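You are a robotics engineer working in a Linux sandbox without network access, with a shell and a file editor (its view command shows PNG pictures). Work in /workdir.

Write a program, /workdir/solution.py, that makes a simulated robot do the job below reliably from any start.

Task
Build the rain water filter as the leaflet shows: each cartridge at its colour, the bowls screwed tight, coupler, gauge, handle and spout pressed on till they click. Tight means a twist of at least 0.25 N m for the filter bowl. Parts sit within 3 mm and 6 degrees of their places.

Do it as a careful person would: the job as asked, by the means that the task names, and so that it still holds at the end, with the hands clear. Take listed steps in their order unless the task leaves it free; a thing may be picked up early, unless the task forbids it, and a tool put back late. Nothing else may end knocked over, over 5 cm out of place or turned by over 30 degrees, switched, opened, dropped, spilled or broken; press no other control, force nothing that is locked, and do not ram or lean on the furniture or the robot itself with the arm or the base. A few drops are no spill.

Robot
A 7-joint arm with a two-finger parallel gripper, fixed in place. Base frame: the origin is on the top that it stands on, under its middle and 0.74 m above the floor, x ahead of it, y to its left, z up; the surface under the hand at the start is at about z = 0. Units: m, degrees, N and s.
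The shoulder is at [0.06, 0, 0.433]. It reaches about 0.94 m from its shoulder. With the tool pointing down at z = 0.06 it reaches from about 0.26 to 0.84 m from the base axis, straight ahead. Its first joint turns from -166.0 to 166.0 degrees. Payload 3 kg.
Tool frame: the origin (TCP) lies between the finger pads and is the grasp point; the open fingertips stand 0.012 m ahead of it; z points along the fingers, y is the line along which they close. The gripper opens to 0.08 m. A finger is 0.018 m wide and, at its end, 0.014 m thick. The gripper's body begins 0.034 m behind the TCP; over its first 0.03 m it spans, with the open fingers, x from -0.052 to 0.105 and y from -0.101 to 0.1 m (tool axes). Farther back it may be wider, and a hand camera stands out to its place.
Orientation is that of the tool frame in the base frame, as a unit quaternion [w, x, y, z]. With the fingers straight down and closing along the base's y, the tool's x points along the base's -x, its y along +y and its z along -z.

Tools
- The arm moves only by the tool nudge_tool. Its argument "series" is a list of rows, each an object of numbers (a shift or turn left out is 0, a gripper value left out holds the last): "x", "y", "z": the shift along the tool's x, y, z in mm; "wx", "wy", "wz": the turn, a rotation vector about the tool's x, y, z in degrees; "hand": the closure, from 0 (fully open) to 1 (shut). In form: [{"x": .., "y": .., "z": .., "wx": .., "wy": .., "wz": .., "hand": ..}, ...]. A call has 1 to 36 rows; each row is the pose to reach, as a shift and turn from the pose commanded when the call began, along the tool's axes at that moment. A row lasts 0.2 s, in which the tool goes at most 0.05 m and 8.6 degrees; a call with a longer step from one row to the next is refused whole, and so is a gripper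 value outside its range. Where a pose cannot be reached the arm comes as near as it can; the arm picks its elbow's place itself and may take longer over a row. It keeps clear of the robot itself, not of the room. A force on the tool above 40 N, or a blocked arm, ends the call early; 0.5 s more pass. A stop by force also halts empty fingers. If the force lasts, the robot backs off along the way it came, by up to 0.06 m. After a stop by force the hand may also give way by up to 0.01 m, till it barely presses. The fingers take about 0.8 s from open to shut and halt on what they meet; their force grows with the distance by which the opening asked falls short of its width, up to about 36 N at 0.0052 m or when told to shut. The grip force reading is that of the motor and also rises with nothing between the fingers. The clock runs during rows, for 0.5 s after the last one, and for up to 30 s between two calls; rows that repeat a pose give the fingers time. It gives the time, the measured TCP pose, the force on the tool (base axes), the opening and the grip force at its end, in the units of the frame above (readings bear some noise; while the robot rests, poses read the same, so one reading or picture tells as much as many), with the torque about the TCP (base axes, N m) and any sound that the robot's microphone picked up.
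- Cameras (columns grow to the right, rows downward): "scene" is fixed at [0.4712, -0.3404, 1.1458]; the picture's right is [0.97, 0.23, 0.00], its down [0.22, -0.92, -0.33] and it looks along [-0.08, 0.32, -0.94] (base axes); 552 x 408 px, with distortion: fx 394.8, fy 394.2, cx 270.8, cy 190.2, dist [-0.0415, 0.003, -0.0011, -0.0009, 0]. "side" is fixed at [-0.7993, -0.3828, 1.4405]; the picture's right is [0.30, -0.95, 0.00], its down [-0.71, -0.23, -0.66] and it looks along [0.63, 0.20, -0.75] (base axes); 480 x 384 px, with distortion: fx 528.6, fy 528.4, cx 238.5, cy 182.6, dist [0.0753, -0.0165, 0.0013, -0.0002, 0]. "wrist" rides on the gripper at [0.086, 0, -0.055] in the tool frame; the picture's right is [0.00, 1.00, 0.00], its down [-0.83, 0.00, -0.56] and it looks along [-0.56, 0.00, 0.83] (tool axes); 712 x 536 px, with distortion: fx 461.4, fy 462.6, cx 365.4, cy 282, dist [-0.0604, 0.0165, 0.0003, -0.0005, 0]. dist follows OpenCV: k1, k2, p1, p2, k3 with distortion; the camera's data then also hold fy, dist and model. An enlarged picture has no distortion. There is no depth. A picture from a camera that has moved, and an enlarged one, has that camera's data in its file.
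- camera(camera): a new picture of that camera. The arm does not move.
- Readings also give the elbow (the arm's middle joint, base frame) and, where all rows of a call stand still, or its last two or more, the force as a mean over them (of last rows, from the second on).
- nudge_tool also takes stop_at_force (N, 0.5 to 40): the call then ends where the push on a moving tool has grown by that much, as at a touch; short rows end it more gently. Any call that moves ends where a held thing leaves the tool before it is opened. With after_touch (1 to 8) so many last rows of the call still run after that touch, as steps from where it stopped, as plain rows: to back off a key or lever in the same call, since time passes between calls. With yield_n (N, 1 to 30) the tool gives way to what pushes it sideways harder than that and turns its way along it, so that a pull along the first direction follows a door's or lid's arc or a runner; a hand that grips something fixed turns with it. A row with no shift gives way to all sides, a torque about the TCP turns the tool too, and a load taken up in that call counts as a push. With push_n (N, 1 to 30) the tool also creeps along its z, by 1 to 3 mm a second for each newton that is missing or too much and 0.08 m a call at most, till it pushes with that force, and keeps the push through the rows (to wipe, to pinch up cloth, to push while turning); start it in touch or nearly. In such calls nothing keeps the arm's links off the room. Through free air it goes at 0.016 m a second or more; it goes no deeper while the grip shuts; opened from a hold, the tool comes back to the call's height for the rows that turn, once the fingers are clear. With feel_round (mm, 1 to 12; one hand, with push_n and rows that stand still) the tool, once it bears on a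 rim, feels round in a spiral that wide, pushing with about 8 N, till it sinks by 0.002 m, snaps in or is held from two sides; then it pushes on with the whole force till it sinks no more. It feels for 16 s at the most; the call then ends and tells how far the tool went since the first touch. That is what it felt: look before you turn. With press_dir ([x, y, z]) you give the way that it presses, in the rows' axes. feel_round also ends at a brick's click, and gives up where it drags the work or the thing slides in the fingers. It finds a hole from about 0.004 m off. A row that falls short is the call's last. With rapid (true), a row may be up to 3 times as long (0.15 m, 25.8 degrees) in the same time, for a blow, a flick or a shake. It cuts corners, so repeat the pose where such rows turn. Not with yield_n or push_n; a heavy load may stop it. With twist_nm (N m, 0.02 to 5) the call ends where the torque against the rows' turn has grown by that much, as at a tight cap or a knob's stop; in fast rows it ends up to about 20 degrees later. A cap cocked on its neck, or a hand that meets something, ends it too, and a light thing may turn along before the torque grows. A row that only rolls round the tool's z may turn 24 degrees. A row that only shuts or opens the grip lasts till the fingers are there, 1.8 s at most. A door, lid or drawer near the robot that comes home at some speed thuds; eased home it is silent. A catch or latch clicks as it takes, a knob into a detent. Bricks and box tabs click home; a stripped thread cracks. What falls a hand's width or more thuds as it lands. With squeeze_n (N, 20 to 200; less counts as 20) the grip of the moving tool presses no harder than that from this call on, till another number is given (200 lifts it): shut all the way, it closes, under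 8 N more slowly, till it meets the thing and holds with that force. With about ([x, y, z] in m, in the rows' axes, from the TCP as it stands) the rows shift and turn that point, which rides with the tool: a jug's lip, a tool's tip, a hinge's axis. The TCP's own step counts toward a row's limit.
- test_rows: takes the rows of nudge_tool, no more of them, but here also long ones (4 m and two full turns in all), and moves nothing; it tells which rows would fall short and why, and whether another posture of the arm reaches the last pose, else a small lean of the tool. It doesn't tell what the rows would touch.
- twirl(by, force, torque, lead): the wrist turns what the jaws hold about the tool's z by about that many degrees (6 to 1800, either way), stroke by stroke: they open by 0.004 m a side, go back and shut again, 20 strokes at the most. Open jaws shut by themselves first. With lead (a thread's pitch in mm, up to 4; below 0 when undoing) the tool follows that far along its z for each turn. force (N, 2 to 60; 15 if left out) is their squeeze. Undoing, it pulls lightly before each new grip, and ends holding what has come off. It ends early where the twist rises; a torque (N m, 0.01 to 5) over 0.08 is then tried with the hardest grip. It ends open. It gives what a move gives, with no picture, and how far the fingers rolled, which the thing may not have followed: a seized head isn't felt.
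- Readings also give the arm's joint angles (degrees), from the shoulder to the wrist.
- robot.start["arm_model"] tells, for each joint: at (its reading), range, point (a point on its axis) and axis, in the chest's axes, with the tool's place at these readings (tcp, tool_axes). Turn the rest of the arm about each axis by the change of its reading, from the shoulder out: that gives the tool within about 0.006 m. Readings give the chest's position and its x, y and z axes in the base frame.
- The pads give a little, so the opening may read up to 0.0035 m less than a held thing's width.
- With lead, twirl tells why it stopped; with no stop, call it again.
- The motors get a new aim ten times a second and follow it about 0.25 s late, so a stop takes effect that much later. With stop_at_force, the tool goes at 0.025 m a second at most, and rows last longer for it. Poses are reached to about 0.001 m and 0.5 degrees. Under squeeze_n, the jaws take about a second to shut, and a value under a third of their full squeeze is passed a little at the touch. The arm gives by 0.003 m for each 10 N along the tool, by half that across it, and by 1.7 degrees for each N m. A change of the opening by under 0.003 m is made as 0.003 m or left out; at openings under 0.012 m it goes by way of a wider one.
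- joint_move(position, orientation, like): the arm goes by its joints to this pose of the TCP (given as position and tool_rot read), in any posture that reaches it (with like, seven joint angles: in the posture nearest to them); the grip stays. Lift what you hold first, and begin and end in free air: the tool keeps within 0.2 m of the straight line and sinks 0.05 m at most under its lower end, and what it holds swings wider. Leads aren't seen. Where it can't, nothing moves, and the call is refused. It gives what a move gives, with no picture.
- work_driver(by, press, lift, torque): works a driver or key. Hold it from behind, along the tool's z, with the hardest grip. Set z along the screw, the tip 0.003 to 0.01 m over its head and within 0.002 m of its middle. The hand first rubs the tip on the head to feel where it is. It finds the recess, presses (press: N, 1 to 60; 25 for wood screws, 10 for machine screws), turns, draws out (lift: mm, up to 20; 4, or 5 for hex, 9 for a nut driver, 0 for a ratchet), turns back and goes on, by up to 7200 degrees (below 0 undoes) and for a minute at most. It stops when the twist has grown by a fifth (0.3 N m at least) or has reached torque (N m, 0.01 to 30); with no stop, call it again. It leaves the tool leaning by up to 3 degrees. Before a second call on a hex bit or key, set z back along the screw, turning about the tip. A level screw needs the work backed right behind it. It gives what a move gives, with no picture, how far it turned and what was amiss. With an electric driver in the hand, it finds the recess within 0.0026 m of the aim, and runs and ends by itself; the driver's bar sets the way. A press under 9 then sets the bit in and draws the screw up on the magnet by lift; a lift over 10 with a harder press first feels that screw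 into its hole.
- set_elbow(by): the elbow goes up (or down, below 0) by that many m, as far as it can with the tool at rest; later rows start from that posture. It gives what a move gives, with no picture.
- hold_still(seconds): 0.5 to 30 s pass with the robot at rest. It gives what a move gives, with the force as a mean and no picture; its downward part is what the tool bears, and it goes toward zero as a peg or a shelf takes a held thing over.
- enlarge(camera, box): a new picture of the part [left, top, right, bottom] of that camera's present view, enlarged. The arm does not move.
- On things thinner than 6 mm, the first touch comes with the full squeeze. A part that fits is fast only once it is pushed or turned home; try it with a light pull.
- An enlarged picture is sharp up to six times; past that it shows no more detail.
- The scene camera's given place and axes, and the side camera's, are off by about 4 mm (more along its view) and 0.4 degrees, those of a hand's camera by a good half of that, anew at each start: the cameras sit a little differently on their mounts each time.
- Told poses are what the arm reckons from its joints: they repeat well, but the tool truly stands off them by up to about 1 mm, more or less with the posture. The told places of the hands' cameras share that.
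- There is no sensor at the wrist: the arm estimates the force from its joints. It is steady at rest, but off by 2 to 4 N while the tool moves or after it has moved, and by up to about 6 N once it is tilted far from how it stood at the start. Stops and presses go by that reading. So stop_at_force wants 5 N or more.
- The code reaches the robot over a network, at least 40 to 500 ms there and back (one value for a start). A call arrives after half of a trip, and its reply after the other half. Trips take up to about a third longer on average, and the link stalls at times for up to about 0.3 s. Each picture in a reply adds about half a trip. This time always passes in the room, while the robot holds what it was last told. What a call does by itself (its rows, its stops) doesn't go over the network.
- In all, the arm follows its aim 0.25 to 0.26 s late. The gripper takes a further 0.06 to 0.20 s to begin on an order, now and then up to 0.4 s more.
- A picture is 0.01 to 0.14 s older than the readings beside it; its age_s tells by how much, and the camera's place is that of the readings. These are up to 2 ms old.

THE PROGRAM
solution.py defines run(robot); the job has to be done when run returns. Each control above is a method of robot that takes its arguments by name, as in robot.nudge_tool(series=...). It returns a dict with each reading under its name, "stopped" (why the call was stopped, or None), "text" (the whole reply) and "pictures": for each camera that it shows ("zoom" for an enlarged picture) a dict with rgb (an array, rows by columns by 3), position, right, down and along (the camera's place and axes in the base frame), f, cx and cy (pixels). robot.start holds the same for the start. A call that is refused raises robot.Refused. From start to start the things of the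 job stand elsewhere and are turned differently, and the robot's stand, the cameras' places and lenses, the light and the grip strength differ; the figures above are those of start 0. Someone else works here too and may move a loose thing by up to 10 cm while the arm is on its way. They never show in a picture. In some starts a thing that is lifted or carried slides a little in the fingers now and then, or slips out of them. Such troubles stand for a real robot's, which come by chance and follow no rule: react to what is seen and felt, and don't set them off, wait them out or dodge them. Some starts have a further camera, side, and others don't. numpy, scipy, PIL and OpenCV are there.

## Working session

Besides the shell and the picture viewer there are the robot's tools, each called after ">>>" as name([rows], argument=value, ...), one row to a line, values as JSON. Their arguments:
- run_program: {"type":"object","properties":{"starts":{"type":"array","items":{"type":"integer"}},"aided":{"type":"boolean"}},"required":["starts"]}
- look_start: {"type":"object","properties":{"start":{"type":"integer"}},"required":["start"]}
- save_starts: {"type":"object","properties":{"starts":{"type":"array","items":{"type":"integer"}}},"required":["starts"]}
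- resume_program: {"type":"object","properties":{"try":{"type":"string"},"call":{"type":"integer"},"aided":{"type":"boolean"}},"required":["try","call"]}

Start 0 reads:
time_s: 0.0
position: [0.4287, 0.3052, 0.3607]
tool_rot: [0.0, 0.0, 1.0, 0.0]
ft_force: [0.0, 0.0, 0.0]
torque: [0.0, 0.0, 0.0]
finger_gap: 0.08
grip_force: 0.1
joint angles: [36.5, -6.5, 3.1, 137.3, 0.5, 49.2, 39.3]
elbow: [0.0941, 0.031, 0.7562]
chest position: [0.0001, -0.0, 0.4329]
chest axes: [[1.0, 0.0002, 0.0], [-0.0002, 1.0, 0.0], [0.0, 0.0, 1.0]]
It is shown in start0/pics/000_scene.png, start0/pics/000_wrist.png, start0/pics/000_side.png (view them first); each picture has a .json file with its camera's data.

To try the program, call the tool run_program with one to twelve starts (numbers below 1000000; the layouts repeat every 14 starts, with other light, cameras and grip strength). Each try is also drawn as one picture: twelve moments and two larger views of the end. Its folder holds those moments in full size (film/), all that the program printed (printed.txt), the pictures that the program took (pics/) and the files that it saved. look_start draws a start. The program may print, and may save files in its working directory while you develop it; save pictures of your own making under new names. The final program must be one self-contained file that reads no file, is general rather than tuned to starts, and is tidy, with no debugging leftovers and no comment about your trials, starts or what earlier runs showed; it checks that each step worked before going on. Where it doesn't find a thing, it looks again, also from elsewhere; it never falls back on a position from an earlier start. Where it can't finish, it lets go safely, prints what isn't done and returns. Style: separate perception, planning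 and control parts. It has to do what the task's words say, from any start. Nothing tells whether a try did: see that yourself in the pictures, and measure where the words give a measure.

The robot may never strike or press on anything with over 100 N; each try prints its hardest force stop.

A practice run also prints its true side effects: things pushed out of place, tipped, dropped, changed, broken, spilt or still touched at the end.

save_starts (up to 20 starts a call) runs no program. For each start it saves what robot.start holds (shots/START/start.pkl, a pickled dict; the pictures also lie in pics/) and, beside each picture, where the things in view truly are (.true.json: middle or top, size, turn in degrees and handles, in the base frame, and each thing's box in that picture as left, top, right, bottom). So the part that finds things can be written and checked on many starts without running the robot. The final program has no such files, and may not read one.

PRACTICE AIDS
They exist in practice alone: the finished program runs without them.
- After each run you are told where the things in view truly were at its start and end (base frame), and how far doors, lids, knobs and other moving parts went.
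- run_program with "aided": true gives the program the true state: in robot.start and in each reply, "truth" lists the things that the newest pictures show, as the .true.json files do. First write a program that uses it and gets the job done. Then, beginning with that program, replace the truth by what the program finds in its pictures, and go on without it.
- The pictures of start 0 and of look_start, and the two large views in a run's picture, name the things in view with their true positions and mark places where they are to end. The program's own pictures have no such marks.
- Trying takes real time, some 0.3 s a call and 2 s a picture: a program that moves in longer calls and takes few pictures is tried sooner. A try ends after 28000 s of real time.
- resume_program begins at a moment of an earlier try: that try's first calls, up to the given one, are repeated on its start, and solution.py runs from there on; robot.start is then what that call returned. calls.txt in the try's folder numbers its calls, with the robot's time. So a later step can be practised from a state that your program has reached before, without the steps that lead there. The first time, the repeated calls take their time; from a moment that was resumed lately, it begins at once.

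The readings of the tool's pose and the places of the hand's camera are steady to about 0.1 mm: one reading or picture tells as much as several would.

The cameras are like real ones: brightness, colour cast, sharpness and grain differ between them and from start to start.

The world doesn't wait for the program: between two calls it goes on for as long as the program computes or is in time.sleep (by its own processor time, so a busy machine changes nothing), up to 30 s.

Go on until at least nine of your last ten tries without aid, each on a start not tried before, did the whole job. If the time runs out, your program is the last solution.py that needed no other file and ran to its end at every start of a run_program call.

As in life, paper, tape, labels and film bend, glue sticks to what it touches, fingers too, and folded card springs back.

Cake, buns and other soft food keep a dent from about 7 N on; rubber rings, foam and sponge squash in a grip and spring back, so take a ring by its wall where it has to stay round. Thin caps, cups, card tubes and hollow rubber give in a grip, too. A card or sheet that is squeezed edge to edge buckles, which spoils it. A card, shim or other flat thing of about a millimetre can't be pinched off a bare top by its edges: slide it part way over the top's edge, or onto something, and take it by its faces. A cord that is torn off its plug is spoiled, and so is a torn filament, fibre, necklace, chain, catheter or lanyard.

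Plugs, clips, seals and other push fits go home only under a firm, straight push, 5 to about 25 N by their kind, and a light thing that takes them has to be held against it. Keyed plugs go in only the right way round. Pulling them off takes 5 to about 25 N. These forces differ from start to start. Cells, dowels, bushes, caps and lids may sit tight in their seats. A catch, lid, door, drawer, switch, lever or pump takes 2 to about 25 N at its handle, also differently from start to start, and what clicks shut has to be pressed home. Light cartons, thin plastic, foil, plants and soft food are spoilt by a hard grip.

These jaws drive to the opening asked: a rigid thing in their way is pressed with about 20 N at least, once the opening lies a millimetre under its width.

```bash
cd /workdir; ls -laR . | head -60; cat start0/pics/*.json; nproc; free -g; python3 -c "import cv2, scipy, numpy; print(cv2.__version__, scipy.__version__, numpy.__version__)"; python3 --version; pip list 2>/dev/null
```

```text
.:
total 16
drwxr-xr-x  4 agent agent 4096 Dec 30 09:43 .
drwxr-xr-x 22 root  root  4096 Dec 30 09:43 ..
drwxr-xr-x  2 agent agent 4096 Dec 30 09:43 pics
drwxr-xr-x  3 agent agent 4096 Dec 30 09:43 start0

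./pics:
total 8
drwxr-xr-x 2 agent agent 4096 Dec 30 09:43 .
drwxr-xr-x 4 agent agent 4096 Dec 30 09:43 ..

./start0:
total 12
drwxr-xr-x 3 agent agent 4096 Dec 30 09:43 .
drwxr-xr-x 4 agent agent 4096 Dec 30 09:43 ..
drwxr-xr-x 2 agent agent 4096 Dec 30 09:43 pics

./start0/pics:
total 1168
drwxr-xr-x 2 agent agent   4096 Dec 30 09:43 .
drwxr-xr-x 3 agent agent   4096 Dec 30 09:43 ..
-rw-r--r-- 1 agent agent    275 Jan  1  1970 000_scene.json
-rw-r--r-- 1 agent agent 412830 Jan  1  1970 000_scene.png
-rw-r--r-- 1 agent agent    278 Jan  1  1970 000_side.json
-rw-r--r-- 1 agent agent 289926 Jan  1  1970 000_side.png
-rw-r--r-- 1 agent agent    273 Jan  1  1970 000_wrist.json
-rw-r--r-- 1 agent agent 467760 Jan  1  1970 000_wrist.png
{"position": [0.4712, -0.3404, 1.1458], "right": [0.973, 0.2308, 0.0], "down": [0.2181, -0.9195, -0.3271], "along": [-0.0755, 0.3182, -0.945], "f": 394.8, "cx": 270.8, "cy": 190.2, "fy": 394.2, "dist": [-0.0415, 0.003, -0.0011, -0.0009, 0], "model": "radial", "age_s": 0.069}{"position": [-0.7993, -0.3828, 1.4405], "right": [0.3014, -0.9535, 0.0], "down": [-0.7138, -0.2256, -0.663], "along": [0.6322, 0.1998, -0.7486], "f": 528.6, "cx": 238.5, "cy": 182.6, "fy": 528.4, "dist": [0.0753, -0.0165, 0.0013, -0.0002, 0], "model": "radial", "age_s": 0.118}{"position": [0.3426, 0.3051, 0.4143], "right": [-0.0001, 1.0, 0.0003], "down": [0.828, -0.0001, 0.5608], "along": [0.5608, 0.0003, -0.828], "f": 461.4, "cx": 365.4, "cy": 282.0, "fy": 462.6, "dist": [-0.0604, 0.0165, 0.0003, -0.0005, 0], "model": "radial", "age_s": 0.034}2
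               total        used        free      shared  buff/cache   available
Mem:               3           0           3           0           0           3
Swap:              0           0           0
4.12.0 1.16.1 2.3.5
Python 3.13.15
```

View /workdir/start0/pics/000_scene.png

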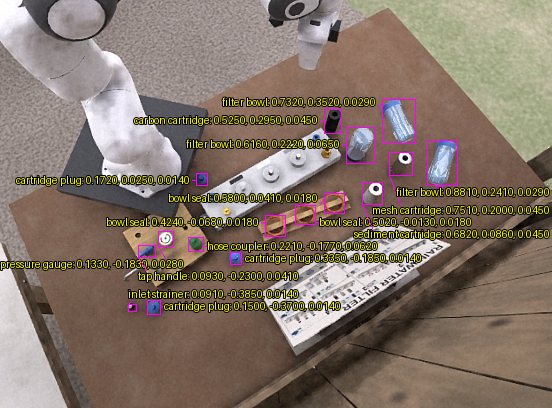

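View /workdir/start0/pics/000_wrist.png

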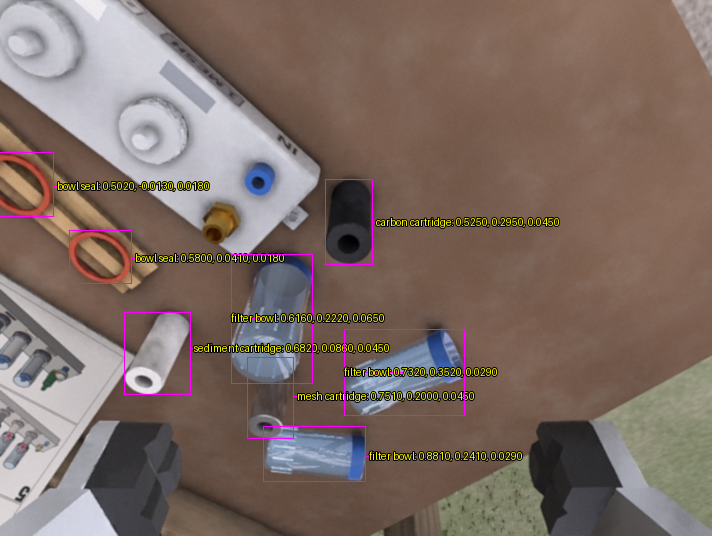

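View /workdir/start0/pics/000_side.png

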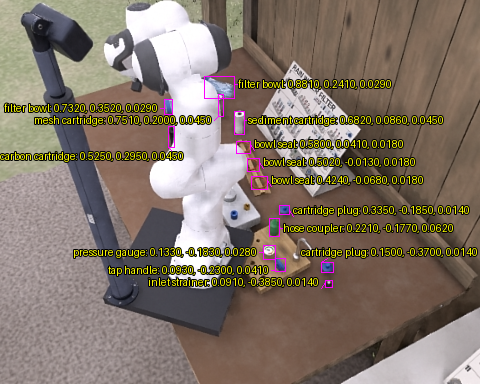

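>>> save_starts(starts=[0,1,2,3,4,5,6,7,8,9,10,11,12,13])

```text
shots/0: start.pkl, pics/000_scene.true.json, pics/000_wrist.true.json, pics/000_side.true.json
shots/1: start.pkl, pics/000_scene.true.json, pics/000_wrist.true.json, pics/000_side.true.json
shots/2: start.pkl, pics/000_scene.true.json, pics/000_wrist.true.json, pics/000_side.true.json
shots/3: start.pkl, pics/000_scene.true.json, pics/000_wrist.true.json, pics/000_side.true.json
shots/4: start.pkl, pics/000_scene.true.json, pics/000_wrist.true.json, pics/000_side.true.json
shots/5: start.pkl, pics/000_scene.true.json, pics/000_wrist.true.json, pics/000_side.true.json
shots/6: start.pkl, pics/000_scene.true.json, pics/000_wrist.true.json, pics/000_side.true.json
shots/7: start.pkl, pics/000_scene.true.json, pics/000_wrist.true.json, pics/000_side.true.json
shots/8: start.pkl, pics/000_scene.true.json, pics/000_wrist.true.json, pics/000_side.true.json
shots/9: start.pkl, pics/000_scene.true.json, pics/000_wrist.true.json, pics/000_side.true.json
shots/10: start.pkl, pics/000_scene.true.json, pics/000_wrist.true.json, pics/000_side.true.json
shots/11: start.pkl, pics/000_scene.true.json, pics/000_wrist.true.json, pics/000_side.true.json
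shots/12: start.pkl, pics/000_scene.true.json, pics/000_wrist.true.json, pics/000_side.true.json
shots/13: start.pkl, pics/000_scene.true.json, pics/000_wrist.true.json, pics/000_side.true.json
```

```bash
cd /workdir; ls -R shots | head -40; cat shots/0/pics/*scene.true.json
```

```text
shots:
0
1
10
11
12
13
2
3
4
5
6
7
8
9

shots/0:
pics
start.pkl

shots/0/pics:
000_scene.json
000_scene.png
000_scene.true.json
000_side.json
000_side.png
000_side.true.json
000_wrist.json
000_wrist.png
000_wrist.true.json

shots/1:
pics
start.pkl

shots/1/pics:
000_scene.json
000_scene.png
000_scene.true.json
000_side.json
{"time_s": 0.0, "things": [{"name": "bowl seal", "centre": [0.58, 0.041, 0.018], "size": [0.06, 0.06, 0.004], "yaw": -145.0, "tilt": 0, "foot_top_z": [0.016, 0.021], "box": [324, 193, 344, 213]}, {"name": "mesh cartridge", "centre": [0.751, 0.2, 0.045], "size": [0.038, 0.038, 0.09], "yaw": -179.0, "tilt": 0, "foot_top_z": [0.0, 0.09], "box": [389, 152, 412, 175]}, {"name": "cartridge plug", "centre": [0.172, 0.025, 0.014], "size": [0.035, 0.035, 0.028], "yaw": -131.0, "tilt": 0, "foot_top_z": [0.0, 0.028], "box": [196, 173, 207, 185]}, {"name": "bowl seal", "centre": [0.502, -0.013, 0.018], "size": [0.06, 0.06, 0.004], "yaw": -145.0, "tilt": 0, "foot_top_z": [0.016, 0.021], "box": [295, 205, 315, 224]}, {"name": "sediment cartridge", "centre": [0.682, 0.086, 0.045], "size": [0.038, 0.038, 0.09], "yaw": -41.0, "tilt": 0, "foot_top_z": [0.0, 0.09], "box": [362, 182, 382, 204]}, {"name": "cartridge plug", "centre": [0.335, -0.185, 0.014], "size": [0.035, 0.035, 0.028], "yaw": -76.0, "tilt": 0, "foot_top_z": [0.0, 0.028], "box": [230, 252, 241, 264]}, {"name": "bowl seal", "centre": [0.424, -0.068, 0.018], "size": [0.06, 0.06, 0.004], "yaw": -145.0, "tilt": 0, "foot_top_z":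 [0.016, 0.021], "box": [265, 215, 285, 236]}, {"name": "carbon cartridge", "centre": [0.525, 0.295, 0.045], "size": [0.038, 0.038, 0.09], "yaw": -40.0, "tilt": 0, "foot_top_z": [0.0, 0.09], "box": [324, 109, 341, 133]}, {"name": "cartridge plug", "centre": [0.15, -0.37, 0.014], "size": [0.035, 0.035, 0.028], "yaw": -161.0, "tilt": 0, "foot_top_z": [0.0, 0.028], "box": [147, 300, 160, 314]}, {"name": "inlet strainer", "centre": [0.091, -0.385, 0.014], "size": [0.02, 0.02, 0.028], "yaw": -139.0, "tilt": 0, "foot_top_z": [0.0, 0.028], "box": [128, 304, 136, 311]}, {"name": "filter bowl", "centre": [0.616, 0.222, 0.065], "size": [0.058, 0.058, 0.13], "yaw": -173.0, "tilt": 0, "foot_top_z": [0.0, 0.13], "box": [346, 127, 374, 163]}, {"name": "filter bowl", "centre": [0.732, 0.352, 0.029], "size": [0.058, 0.058, 0.13], "yaw": -59.0, "tilt": 90, "foot_top_z": [0.0, 0.058], "box": [382, 99, 415, 143]}, {"name": "filter bowl", "centre": [0.881, 0.241, 0.029], "size": [0.058, 0.058, 0.13], "yaw": -100.0, "tilt": 90, "foot_top_z": [0.0, 0.058], "box": [427, 140, 457, 185]}, {"name": "hose coupler", "centre": [0.221, -0.177, 0.062], "size": [0.032, 0.032, 0.073], "yaw": -131.0, "tilt": 0, "foot_top_z": [0.025, 0.098], "box": [188, 237, 203, 251]}, {"name": "pressure gauge", "centre": [0.133, -0.183, 0.028], "size": [0.04, 0.04, 0.038], "yaw": -131.0, "tilt": 0, "foot_top_z": [0.009, 0.047], "box": [158, 231, 173, 246]}, {"name": "tap handle", "centre": [0.093, -0.23, 0.041], "size": [0.046, 0.016, 0.032], "yaw": -131.0, "tilt": 0, "foot_top_z": [0.025, 0.057], "box": [138, 245, 155, 257]}]}
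```

```bash
cd /workdir; cat > /tmp/m.py <<'E'
import pickle, json, numpy as np, cv2
ims=[]
for s in range(14):
    d=pickle.load(open(f'shots/{s}/start.pkl','rb'))
    if s==0:
        for k,v in d.items():
            if k!='pictures': print(k,':',v)
        print({k:(v if k!='rgb' else v.shape) for k,v in d['pictures']['wrist'].items()})
    print(s,d['position'],d['tool_rot'],{k:(v['rgb'].shape,round(v['f']),np.round(v['position'],2).tolist()) for k,v in d['pictures'].items()})
    im=d['pictures']['scene']['rgb'][:,:,::-1]
    ims.append(cv2.resize(im,(640,480)))
for j in range(3):
    L=ims[j*6:j*6+6]
    while len(L)<6:L.append(ims[0]*0)
    cv2.imwrite(f'/tmp/m{j}.png',np.vstack([np.hstack(L[:3]),np.hstack(L[3:])]))
E
python3 /tmp/m.py
```

```text
stopped : None
text : time_s: 0.0
position: [0.4287, 0.3052, 0.3607]
tool_rot: [0.0, 0.0, 1.0, 0.0]
ft_force: [0.0, 0.0, 0.0]
torque: [0.0, 0.0, 0.0]
finger_gap: 0.08
grip_force: 0.1
joint angles: [36.5, -6.5, 3.1, 137.3, 0.5, 49.2, 39.3]
elbow: [0.0941, 0.031, 0.7562]
chest position: [0.0001, -0.0, 0.4329]
chest axes: [[1.0, 0.0002, 0.0], [-0.0002, 1.0, 0.0], [0.0, 0.0, 1.0]]
time_s : 0.0
position : [0.4287, 0.3052, 0.3607]
tool_rot : [0.0, 0.0, 1.0, 0.0]
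ft_force : [0.0, 0.0, 0.0]
torque : [0.0, 0.0, 0.0]
finger_gap : 0.08
grip_force : 0.1
joint angles : [36.5, -6.5, 3.1, 137.3, 0.5, 49.2, 39.3]
elbow : [0.0941, 0.031, 0.7562]
chest position : [0.0001, -0.0, 0.4329]
chest axes : [[1.0, 0.0002, 0.0], [-0.0002, 1.0, 0.0], [0.0, 0.0, 1.0]]
arm_model : {'at': [36.53, -6.53, 3.07, 137.35, 0.47, 49.16, 39.29], 'range': [[-164.0, 164.0], [-99.0, 99.0], [-164.0, 164.0], [6.0, 174.0], [-164.0, 164.0], [-33.0, 179.0], [-209.0, 119.0]], 'point': [[0.06, 0.0, 0.0], [0.06, 0.0, 0.0], [0.0311, -0.0214, 0.314], [0.0943, 0.0309, 0.3234], [0.3605, 0.2495, 0.1347], [0.3605, 0.2495, 0.1347], [0.4287, 0.3052, 0.0277]], 'axis': [[0.0, 0.0, 1.0], [-0.5952, 0.8036, 0.0], [-0.0914, -0.0677, 0.9935], [-0.6371, 0.7708, -0.0061], [0.5858, 0.479, -0.6538], [-0.6329, 0.7742, 0.0002], [0.0, 0.0002, -1.0]], 'slides': [False, False, False, False, False, False, False], 'tcp': [0.4287, 0.3052, -0.0723], 'tool_axes': [[-1.0, 0.0005, 0.0], [0.0005, 1.0, 0.0002], [0.0, 0.0002, -1.0]]}
{'position': array([0.3426, 0.3051, 0.4143]), 'right': array([-1.e-04,  1.e+00,  3.e-04]), 'down': array([ 8.280e-01, -1.000e-04,  5.608e-01]), 'along': array([ 5.608e-01,  3.000e-04, -8.280e-01]), 'f': 461.4, 'cx': 365.4, 'cy': 282.0, 'fy': 462.6, 'dist': array([-0.0604,  0.0165,  0.0003, -0.0005,  0.    ]), 'model': 'radial', 'age_s': 0.034, 'rgb': (536, 712, 3)}
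0 [0.4287, 0.3052, 0.3607] [0.0, 0.0, 1.0, 0.0] {'scene': ((408, 552, 3), 395, [0.47, -0.34, 1.15]), 'wrist': ((536, 712, 3), 461, [0.34, 0.31, 0.41]), 'side': ((384, 480, 3), 529, [-0.8, -0.38, 1.44])}
1 [0.4773, 0.0275, 0.2929] [0.0, 0.001, 1.0, 0.0] {'scene': ((408, 552, 3), 423, [-0.08, 0.57, 1.16]), 'wrist': ((536, 712, 3), 461, [0.39, 0.03, 0.35]), 'side': ((384, 480, 3), 341, [0.02, 1.15, 0.8])}
2 [0.284, 0.417, 0.3636] [0.0, 0.001, 1.0, 0.0] {'scene': ((408, 552, 3), 393, [0.37, -0.13, 1.16]), 'wrist': ((536, 712, 3), 461, [0.2, 0.42, 0.42]), 'side': ((384, 480, 3), 529, [-0.48, 1.38, 1.23])}
3 [0.5199, 0.0248, 0.3685] [0.0, 0.001, 1.0, 0.0] {'scene': ((408, 552, 3), 409, [0.4, 0.15, 1.23]), 'wrist': ((536, 712, 3), 461, [0.43, 0.03, 0.42]), 'side': ((384, 480, 3), 331, [-0.09, 0.7, 1.03])}
4 [0.4313, 0.2222, 0.3696] [0.0, 0.0, 1.0, 0.0] {'scene': ((408, 552, 3), 451, [0.52, -0.18, 1.16]), 'wrist': ((536, 712, 3), 461, [0.35, 0.22, 0.42]), 'side': ((384, 480, 3), 529, [0.65, 1.11, 1.07])}
5 [0.3838, 0.2964, 0.3493] [0.0, 0.0, 1.0, 0.0] {'scene': ((408, 552, 3), 322, [0.61, 0.17, 1.17]), 'wrist': ((536, 712, 3), 461, [0.3, 0.3, 0.4]), 'side': ((384, 480, 3), 353, [0.85, 0.7, 0.8])}
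6 [0.434, -0.2726, 0.2941] [0.0, 0.0, 1.0, 0.0] {'scene': ((408, 552, 3), 475, [0.25, 0.36, 1.18]), 'wrist': ((536, 712, 3), 461, [0.35, -0.27, 0.35]), 'side': ((384, 480, 3), 529, [0.8, 1.36, 1.36])}
7 [0.5519, 0.0729, 0.283] [0.0, 0.001, 1.0, 0.0] {'scene': ((408, 552, 3), 515, [0.41, -0.26, 1.51]), 'wrist': ((536, 712, 3), 461, [0.47, 0.07, 0.34]), 'side': ((384, 480, 3), 394, [-0.18, -0.63, 0.75])}
8 [0.4192, 0.3416, 0.2874] [-0.001, 0.002, 1.0, 0.0] {'scene': ((408, 552, 3), 488, [0.8, 0.09, 1.14]), 'wrist': ((536, 712, 3), 461, [0.33, 0.34, 0.34]), 'side': ((384, 480, 3), 366, [0.89, 0.81, 0.72])}
9 [0.2357, 0.4285, 0.3465] [0.0, 0.0, 1.0, 0.0] {'scene': ((408, 552, 3), 464, [0.54, -0.11, 1.17]), 'wrist': ((536, 712, 3), 461, [0.15, 0.43, 0.4]), 'side': ((384, 480, 3), 529, [-0.15, 1.42, 0.54])}
10 [0.4339, -0.2169, 0.3632] [0.0, 0.0, 1.0, 0.0] {'scene': ((408, 552, 3), 451, [0.44, -0.58, 1.12]), 'wrist': ((536, 712, 3), 461, [0.35, -0.22, 0.42]), 'side': ((384, 480, 3), 401, [1.18, 0.17, 0.76])}
11 [0.4345, -0.2157, 0.3433] [0.0, 0.0, 1.0, 0.0] {'scene': ((408, 552, 3), 467, [0.15, 0.33, 1.09]), 'wrist': ((536, 712, 3), 461, [0.35, -0.22, 0.4]), 'side': ((384, 480, 3), 529, [0.68, 1.19, 0.93])}
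12 [0.4836, -0.0373, 0.2967] [0.0, 0.0, 1.0, 0.0] {'scene': ((408, 552, 3), 439, [0.29, 0.44, 1.13]), 'wrist': ((536, 712, 3), 461, [0.4, -0.04, 0.35]), 'side': ((384, 480, 3), 529, [0.72, 1.18, 0.94])}
13 [0.3581, 0.327, 0.2729] [0.0, 0.0, 1.0, 0.0] {'scene': ((408, 552, 3), 557, [0.37, 0.27, 1.51]), 'wrist': ((536, 712, 3), 461, [0.27, 0.33, 0.33]), 'side': ((384, 480, 3), 450, [0.01, -0.53, 0.88])}
```

View /tmp/m0.png

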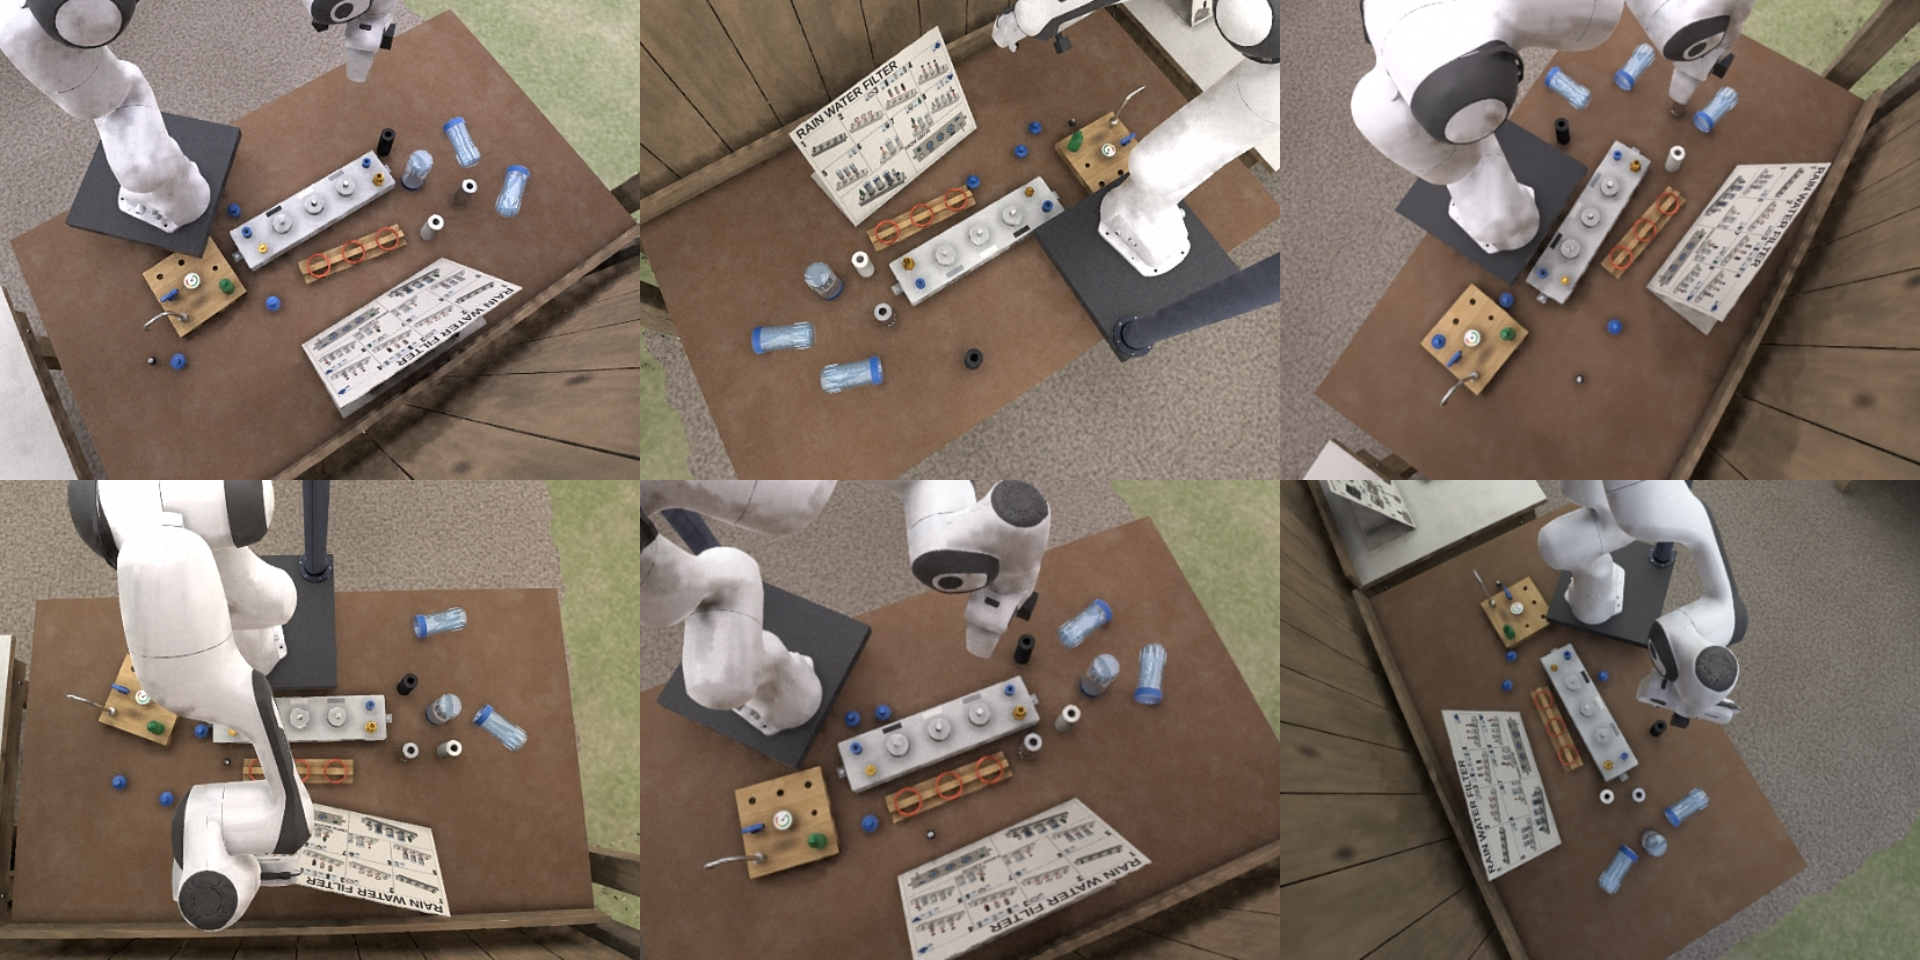

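View /tmp/m1.png

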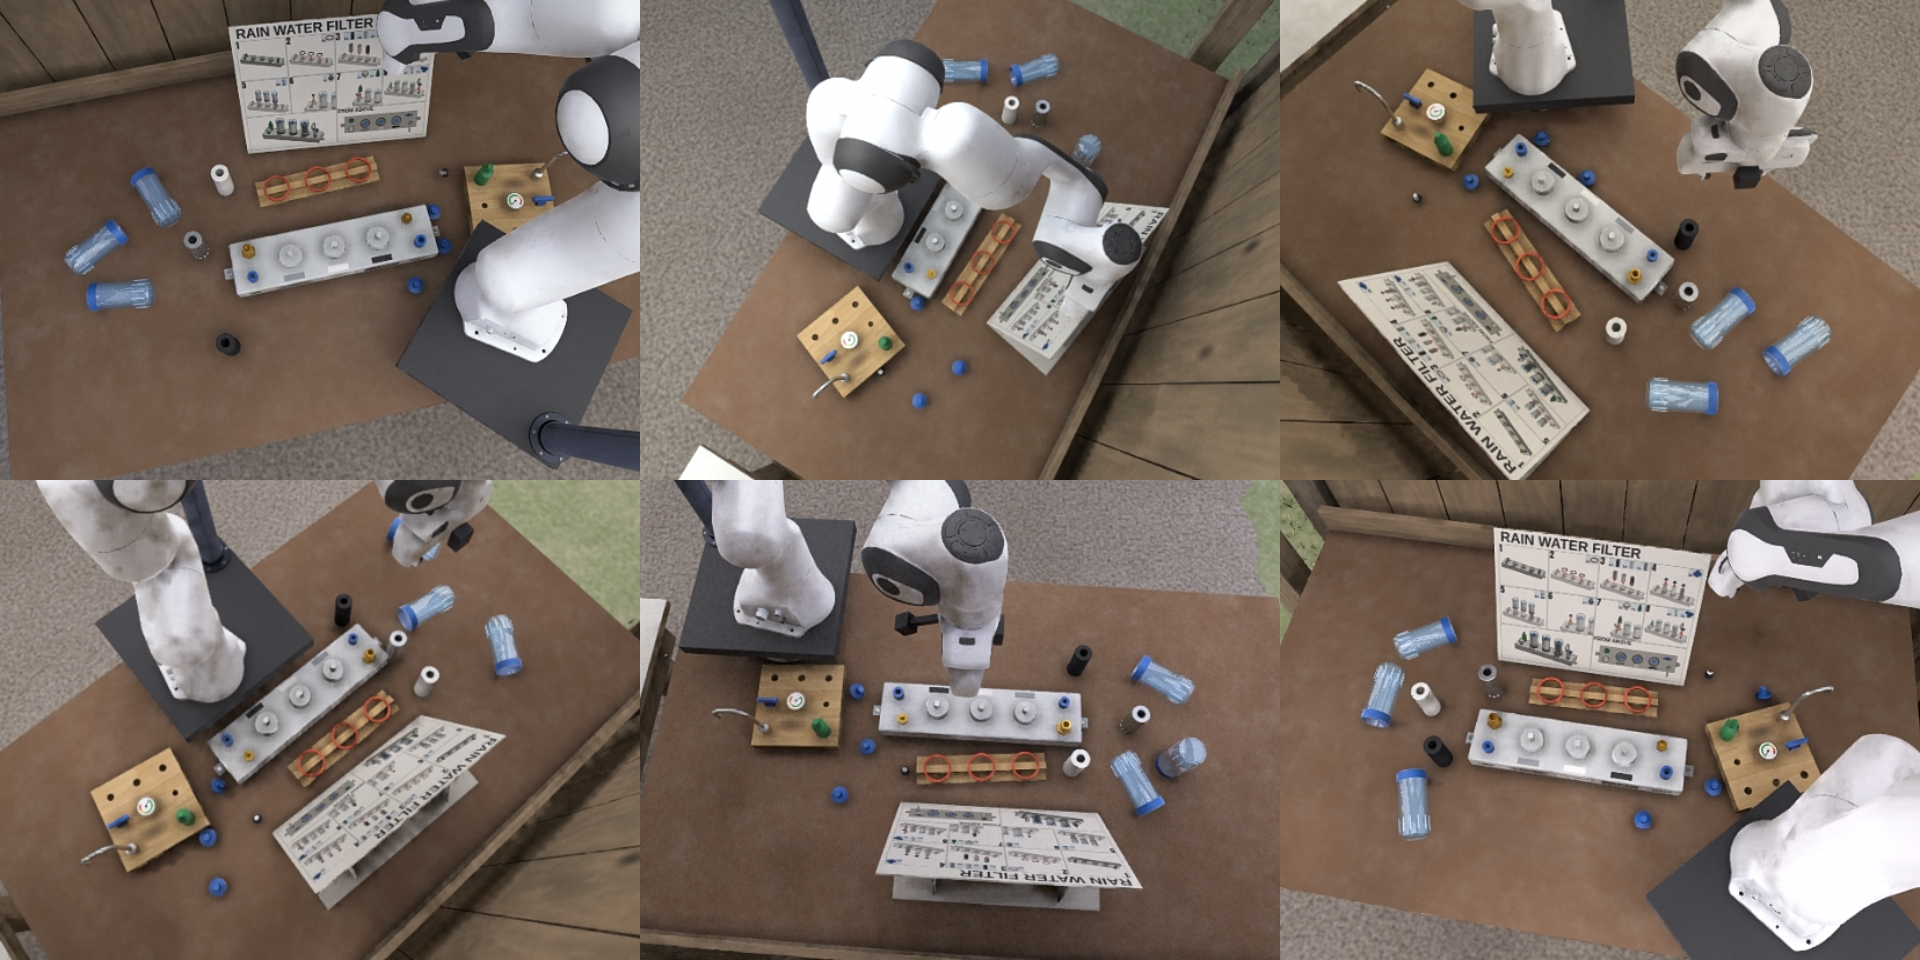

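```bash
cd /workdir; cat > solution.py <<'E'
import numpy as np
def run(robot):
    for box in ([190,10,385,140],[195,25,290,90],[280,20,375,85],[200,65,295,135],[280,60,375,130]):
        r=robot.enlarge(camera='scene',box=box)
        print(r['text'], {k:(v if k!='rgb' else v.shape) for k,v in r['pictures']['zoom'].items()})
    print(robot.start.get('truth'))
    print(dir(robot))
E
```

```text
(no output)
```

>>> run_program(starts=[6], aided=true)

```text
start 6: the program ran to its end; ended at 2 s after 5 calls; force stops 0; side effects: none; picture: runs/002_start6/film.png
truly, at the start (base frame, m): bowl seal middle [0.562, 0.024, 0.018], turned -133.0 degrees; mesh cartridge middle [0.625, 0.231, 0.045], turned -170.0 degrees; cartridge plug middle [0.181, -0.069, 0.014], turned 37.0 degrees; bowl seal middle [0.497, -0.045, 0.018], turned -133.0 degrees; sediment cartridge middle [0.665, 0.082, 0.045], turned -135.0 degrees; cartridge plug middle [0.19, 0.04, 0.014], turned 16.0 degrees; bowl seal middle [0.432, -0.115, 0.018], turned -133.0 degrees; carbon cartridge middle [0.449, 0.361, 0.045], turned 93.0 degrees; cartridge plug middle [0.24, -0.124, 0.014], turned -30.0 degrees; inlet strainer middle [0.264, -0.221, 0.01], turned 169.0 degrees; filter bowl middle [0.698, 0.402, 0.029], turned -143.0 degrees; filter bowl middle [0.811, 0.355, 0.029], turned 74.0 degrees; filter bowl middle [0.769, 0.193, 0.029], turned 158.0 degrees; hose coupler middle [0.187, -0.246, 0.062], turned -144.0 degrees; pressure gauge middle [0.1, -0.232, 0.028], turned -144.0 degrees; tap handle middle [0.05, -0.269, 0.041], turned -144.0 degrees
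truly, at the end (base frame, m): bowl seal middle [0.562, 0.024, 0.018], turned -133.0 degrees; mesh cartridge middle [0.625, 0.231, 0.045], turned -170.0 degrees; cartridge plug middle [0.181, -0.069, 0.014], turned 37.0 degrees; bowl seal middle [0.497, -0.045, 0.018], turned -133.0 degrees; sediment cartridge middle [0.665, 0.082, 0.045], turned -135.0 degrees; cartridge plug middle [0.19, 0.04, 0.014], turned 16.0 degrees; bowl seal middle [0.432, -0.115, 0.018], turned -133.0 degrees; carbon cartridge middle [0.449, 0.361, 0.045], turned 93.0 degrees; cartridge plug middle [0.24, -0.124, 0.014], turned -30.0 degrees; inlet strainer middle [0.264, -0.221, 0.01], turned 169.0 degrees; filter bowl middle [0.698, 0.402, 0.029], turned -143.0 degrees; filter bowl middle [0.811, 0.355, 0.029], turned 74.0 degrees; filter bowl middle [0.769, 0.193, 0.029], turned 158.0 degrees; hose coupler middle [0.187, -0.246, 0.062], turned -144.0 degrees; pressure gauge middle [0.1, -0.232, 0.028], turned -144.0 degrees; tap handle middle [0.05, -0.269, 0.041], turned -144.0 degrees
oot_top_z': [0.0, 0.09]}, {'name': 'cartridge plug', 'centre': [0.181, -0.069, 0.014], 'size': [0.035, 0.035, 0.028], 'yaw': 37.0, 'tilt': 0, 'foot_top_z': [0.0, 0.028]}, {'name': 'bowl seal', 'centre': [0.497, -0.045, 0.018], 'size': [0.06, 0.06, 0.004], 'yaw': -133.0, 'tilt': 0, 'foot_top_z': [0.016, 0.021]}, {'name': 'sediment cartridge', 'centre': [0.665, 0.082, 0.045], 'size': [0.038, 0.038, 0.09], 'yaw': -135.0, 'tilt': 0, 'foot_top_z': [0.0, 0.09]}, {'name': 'cartridge plug', 'centre': [0.19, 0.04, 0.014], 'size': [0.035, 0.035, 0.028], 'yaw': 16.0, 'tilt': 0, 'foot_top_z': [0.0, 0.028]}, {'name': 'bowl seal', 'centre': [0.432, -0.115, 0.018], 'size': [0.06, 0.06, 0.004], 'yaw': -133.0, 'tilt': 0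, 'foot_top_z': [0.016, 0.021]}, {'name': 'carbon cartridge', 'centre': [0.449, 0.361, 0.045], 'size': [0.038, 0.038, 0.09], 'yaw': 93.0, 'tilt': 0, 'foot_top_z': [0.0, 0.09]}, {'name': 'cartridge plug', 'centre': [0.24, -0.124, 0.014], 'size': [0.035, 0.035, 0.028], 'yaw': -30.0, 'tilt': 0, 'foot_top_z': [0.0, 0.028]}, {'name': 'inlet strainer', 'centre': [0.264, -0.221, 0.01], 'size': [0.02, 0.02, 0.028], 'yaw': 169.0, 'tilt': 65, 'foot_top_z': [-0.008, 0.029]}, {'name': 'filter bowl', 'centre': [0.698, 0.402, 0.029], 'size': [0.058, 0.058, 0.13], 'yaw': -143.0, 'tilt': 90, 'foot_top_z': [0.0, 0.058]}, {'name': 'filter bowl', 'centre': [0.811, 0.355, 0.029], 'size': [0.058, 0.058, 0.13], 'yaw': 74.0, 'tilt': 90, 'foot_top_z': [0.0, 0.058]}, {'name': 'filter bowl', 'centre': [0.769, 0.193, 0.029], 'size': [0.058, 0.058, 0.13], 'yaw': 158.0, 'tilt': 90, 'foot_top_z': [0.0, 0.058]}, {'name': 'hose coupler', 'centre': [0.187, -0.246, 0.062], 'size': [0.032, 0.032, 0.073], 'yaw': -144.0, 'tilt': 0, 'foot_top_z': [0.025, 0.098]}, {'name': 'pressure gauge', 'centre': [0.1, -0.232, 0.028], 'size': [0.04, 0.04, 0.038], 'yaw': -144.0, 'tilt': 0, 'foot_top_z': [0.009, 0.047]}, {'name': 'tap handle', 'centre': [0.05, -0.269, 0.041], 'size': [0.046, 0.016, 0.032], 'yaw': -144.0, 'tilt': 0, 'foot_top_z': [0.025, 0.057]}]
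['Refused', '__class__', '__delattr__', '__dict__', '__dir__', '__doc__', '__eq__', '__firstlineno__', '__format__', '__ge__', '__getattr__', '__getattribute__', '__getstate__', '__gt__', '__hash__', '__init__', '__init_subclass__', '__le__', '__lt__', '__module__', '__ne__', '__new__', '__reduce__', '__reduce_ex__', '__repr__', '__setattr__', '__sizeof__', '__static_attributes__', '__str__', '__subclasshook__', '__weakref__', '_answer', '_n', 'start']
```

```bash
cd /workdir; ls -R runs; cat runs/002_start6/printed.txt | head -c 2500; cat runs/002_start6/calls.txt
```

```text
runs:
002_start6

runs/002_start6:
calls.txt
film
film.png
pics
printed.txt
solution.py

runs/002_start6/film:
00_0s.png
01_0s.png
02_0s.png
03_0s.png
04_0s.png
05_0s.png
06_2s.png
07_2s.png
08_2s.png
09_2s.png
10_2s.png
11_2s.png

runs/002_start6/pics:
000_scene.json
000_scene.png
000_side.json
000_side.png
000_wrist.json
000_wrist.png
001_zoom.json
001_zoom.png
002_zoom.json
002_zoom.png
003_zoom.json
003_zoom.png
004_zoom.json
004_zoom.png
005_zoom.json
005_zoom.png
2.81 times; it has an f, cx and cy of its own {'position': array([0.2537, 0.3552, 1.1806]), 'right': array([-0.8365, -0.548 ,  0.    ]), 'down': array([-0.5237,  0.7994, -0.2942]), 'along': array([ 0.1612, -0.2461, -0.9557]), 'f': 1334.4, 'cx': 228.1, 'cy': 531.4, 'age_s': 0.05, 'rgb': (411, 552, 3)}
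5.78 times; it has an f, cx and cy of its own {'position': array([0.2537, 0.3552, 1.1806]), 'right': array([-0.8365, -0.548 ,  0.    ]), 'down': array([-0.5237,  0.7994, -0.2942]), 'along': array([ 0.1612, -0.2461, -0.9557]), 'f': 2746.3, 'cx': 440.1, 'cy': 976.3, 'age_s': 0.053, 'rgb': (411, 552, 3)}
5.76 times; it has an f, cx and cy of its own {'position': array([0.2537, 0.3552, 1.1806]), 'right': array([-0.8365, -0.548 ,  0.    ]), 'down': array([-0.5237,  0.7994, -0.2942]), 'along': array([ 0.1612, -0.2461, -0.9557]), 'f': 2736.3, 'cx': -53.3, 'cy': 1003.7, 'age_s': 0.024, 'rgb': (411, 552, 3)}
5.79 times; it has an f, cx and cy of its own {'position': array([0.2537, 0.3552, 1.1806]), 'right': array([-0.8365, -0.548 ,  0.    ]), 'down': array([-0.5237,  0.7994, -0.2942]), 'along': array([ 0.1612, -0.2461, -0.9557]), 'f': 2751.3, 'cx': 411.3, 'cy': 729.8, 'age_s': 0.028, 'rgb': (411, 552, 3)}
5.78 times; it has an f, cx and cy of its own {'position': array([0.2537, 0.3552, 1.1806]), 'right': array([-0.8365, -0.548 ,  0.    ]), 'down': array([-0.5237,  0.7994, -0.2942]), 'along': array([ 0.1612, -0.2461, -0.9557]), 'f': 2743.8, 'cx': -53.5, 'cy': 757.8, 'age_s': 0.045, 'rgb': (411, 552, 3)}
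[{'name': 'bowl seal', 'centre': [0.562, 0.024, 0.018], 'size': [0.06, 0.06, 0.004], 'yaw': -133.0, 'tilt': 0, 'foot_top_z': [0.016, 0.021]}, {'name': 'mesh cartridge', 'centre': [0.625, 0.231, 0.045], 'size': [0.038, 0.038, 0.09], 'yaw': -170.0, 'tilt': 0, 'foot_top_z': [0.0, 0.09]}, {'name': 'cartridge plug', 'centre': [0.181, -0.069, 0.014], 'size': [0.035, 0.035, 0.028], 'yaw': 37.0, 'tilt': 0, 'foot_top_z': [0.0, 0.028]}, {'name': 'bowl seal', 'centre': [0.497, -0.045, 0.018], 'size': [0.06, 0.06, 0.004], 'yaw': -133.0, 'tilt': 0, 'foot_top_z': [0.016, 0.021]}, {'name': 'sediment cartridge', 'centre': [0.665, 0.082, 0.045], 'size': [0.038, 0.038, 0.09], 'yaw': -135.0, 'tilt': 0, 'foot_top_z': [0.0, 0.09]}, {'name': 'cartridge plug', 'centre': [0.19, 0.04, 0.014], 'size': [0.035, 0.035, 0.028], 'yaw': 16.0, 'tilt': 0, 'foot_top_z': [0.0, 0.028]}, {'name': 'bowl seal', 'centre': [0.432, -0.115, 0.018], 'size': [0.06, 0.06, 0.004], 'yaw': -133.0, 'tilt': 0, 'foot_top_z1 0.2 s enlarge
2 0.7 s enlarge
3 1.1 s enlarge
4 1.6 s enlarge
5 2.1 s enlarge
```

View /workdir/runs/002_start6/film.png

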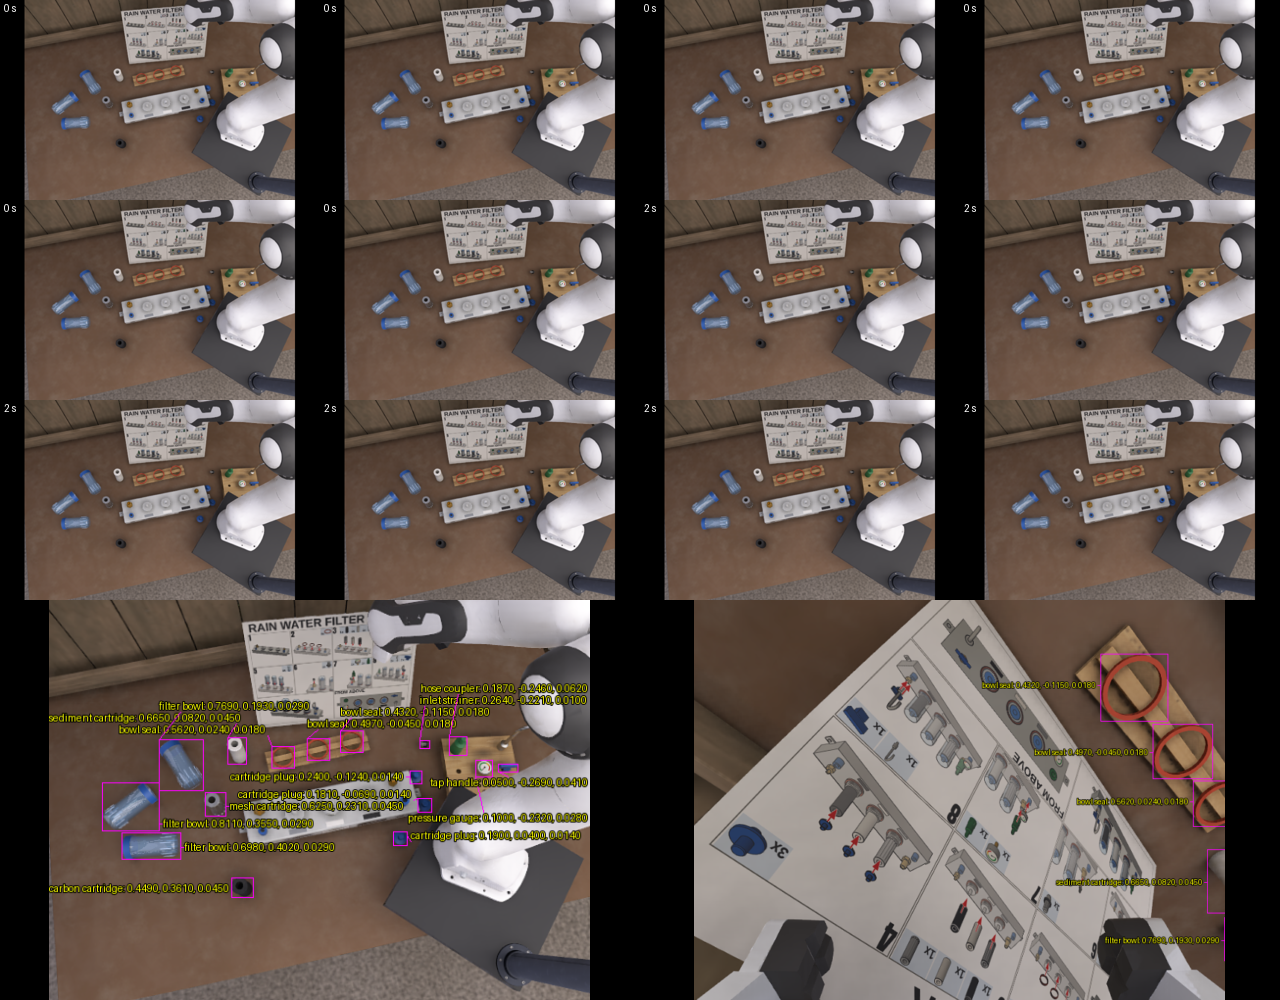

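```bash
cd /workdir; python3 - <<'E'
import cv2, numpy as np
p='runs/002_start6/pics/'
I=[cv2.resize(cv2.imread(p+f'00{i}_zoom.png'),None,fx=1.7,fy=1.7,interpolation=cv2.INTER_CUBIC) for i in range(2,6)]
cv2.imwrite('/tmp/l.png',np.vstack([np.hstack(I[:2]),np.hstack(I[2:])]))
E
```

```text
(no output)
```

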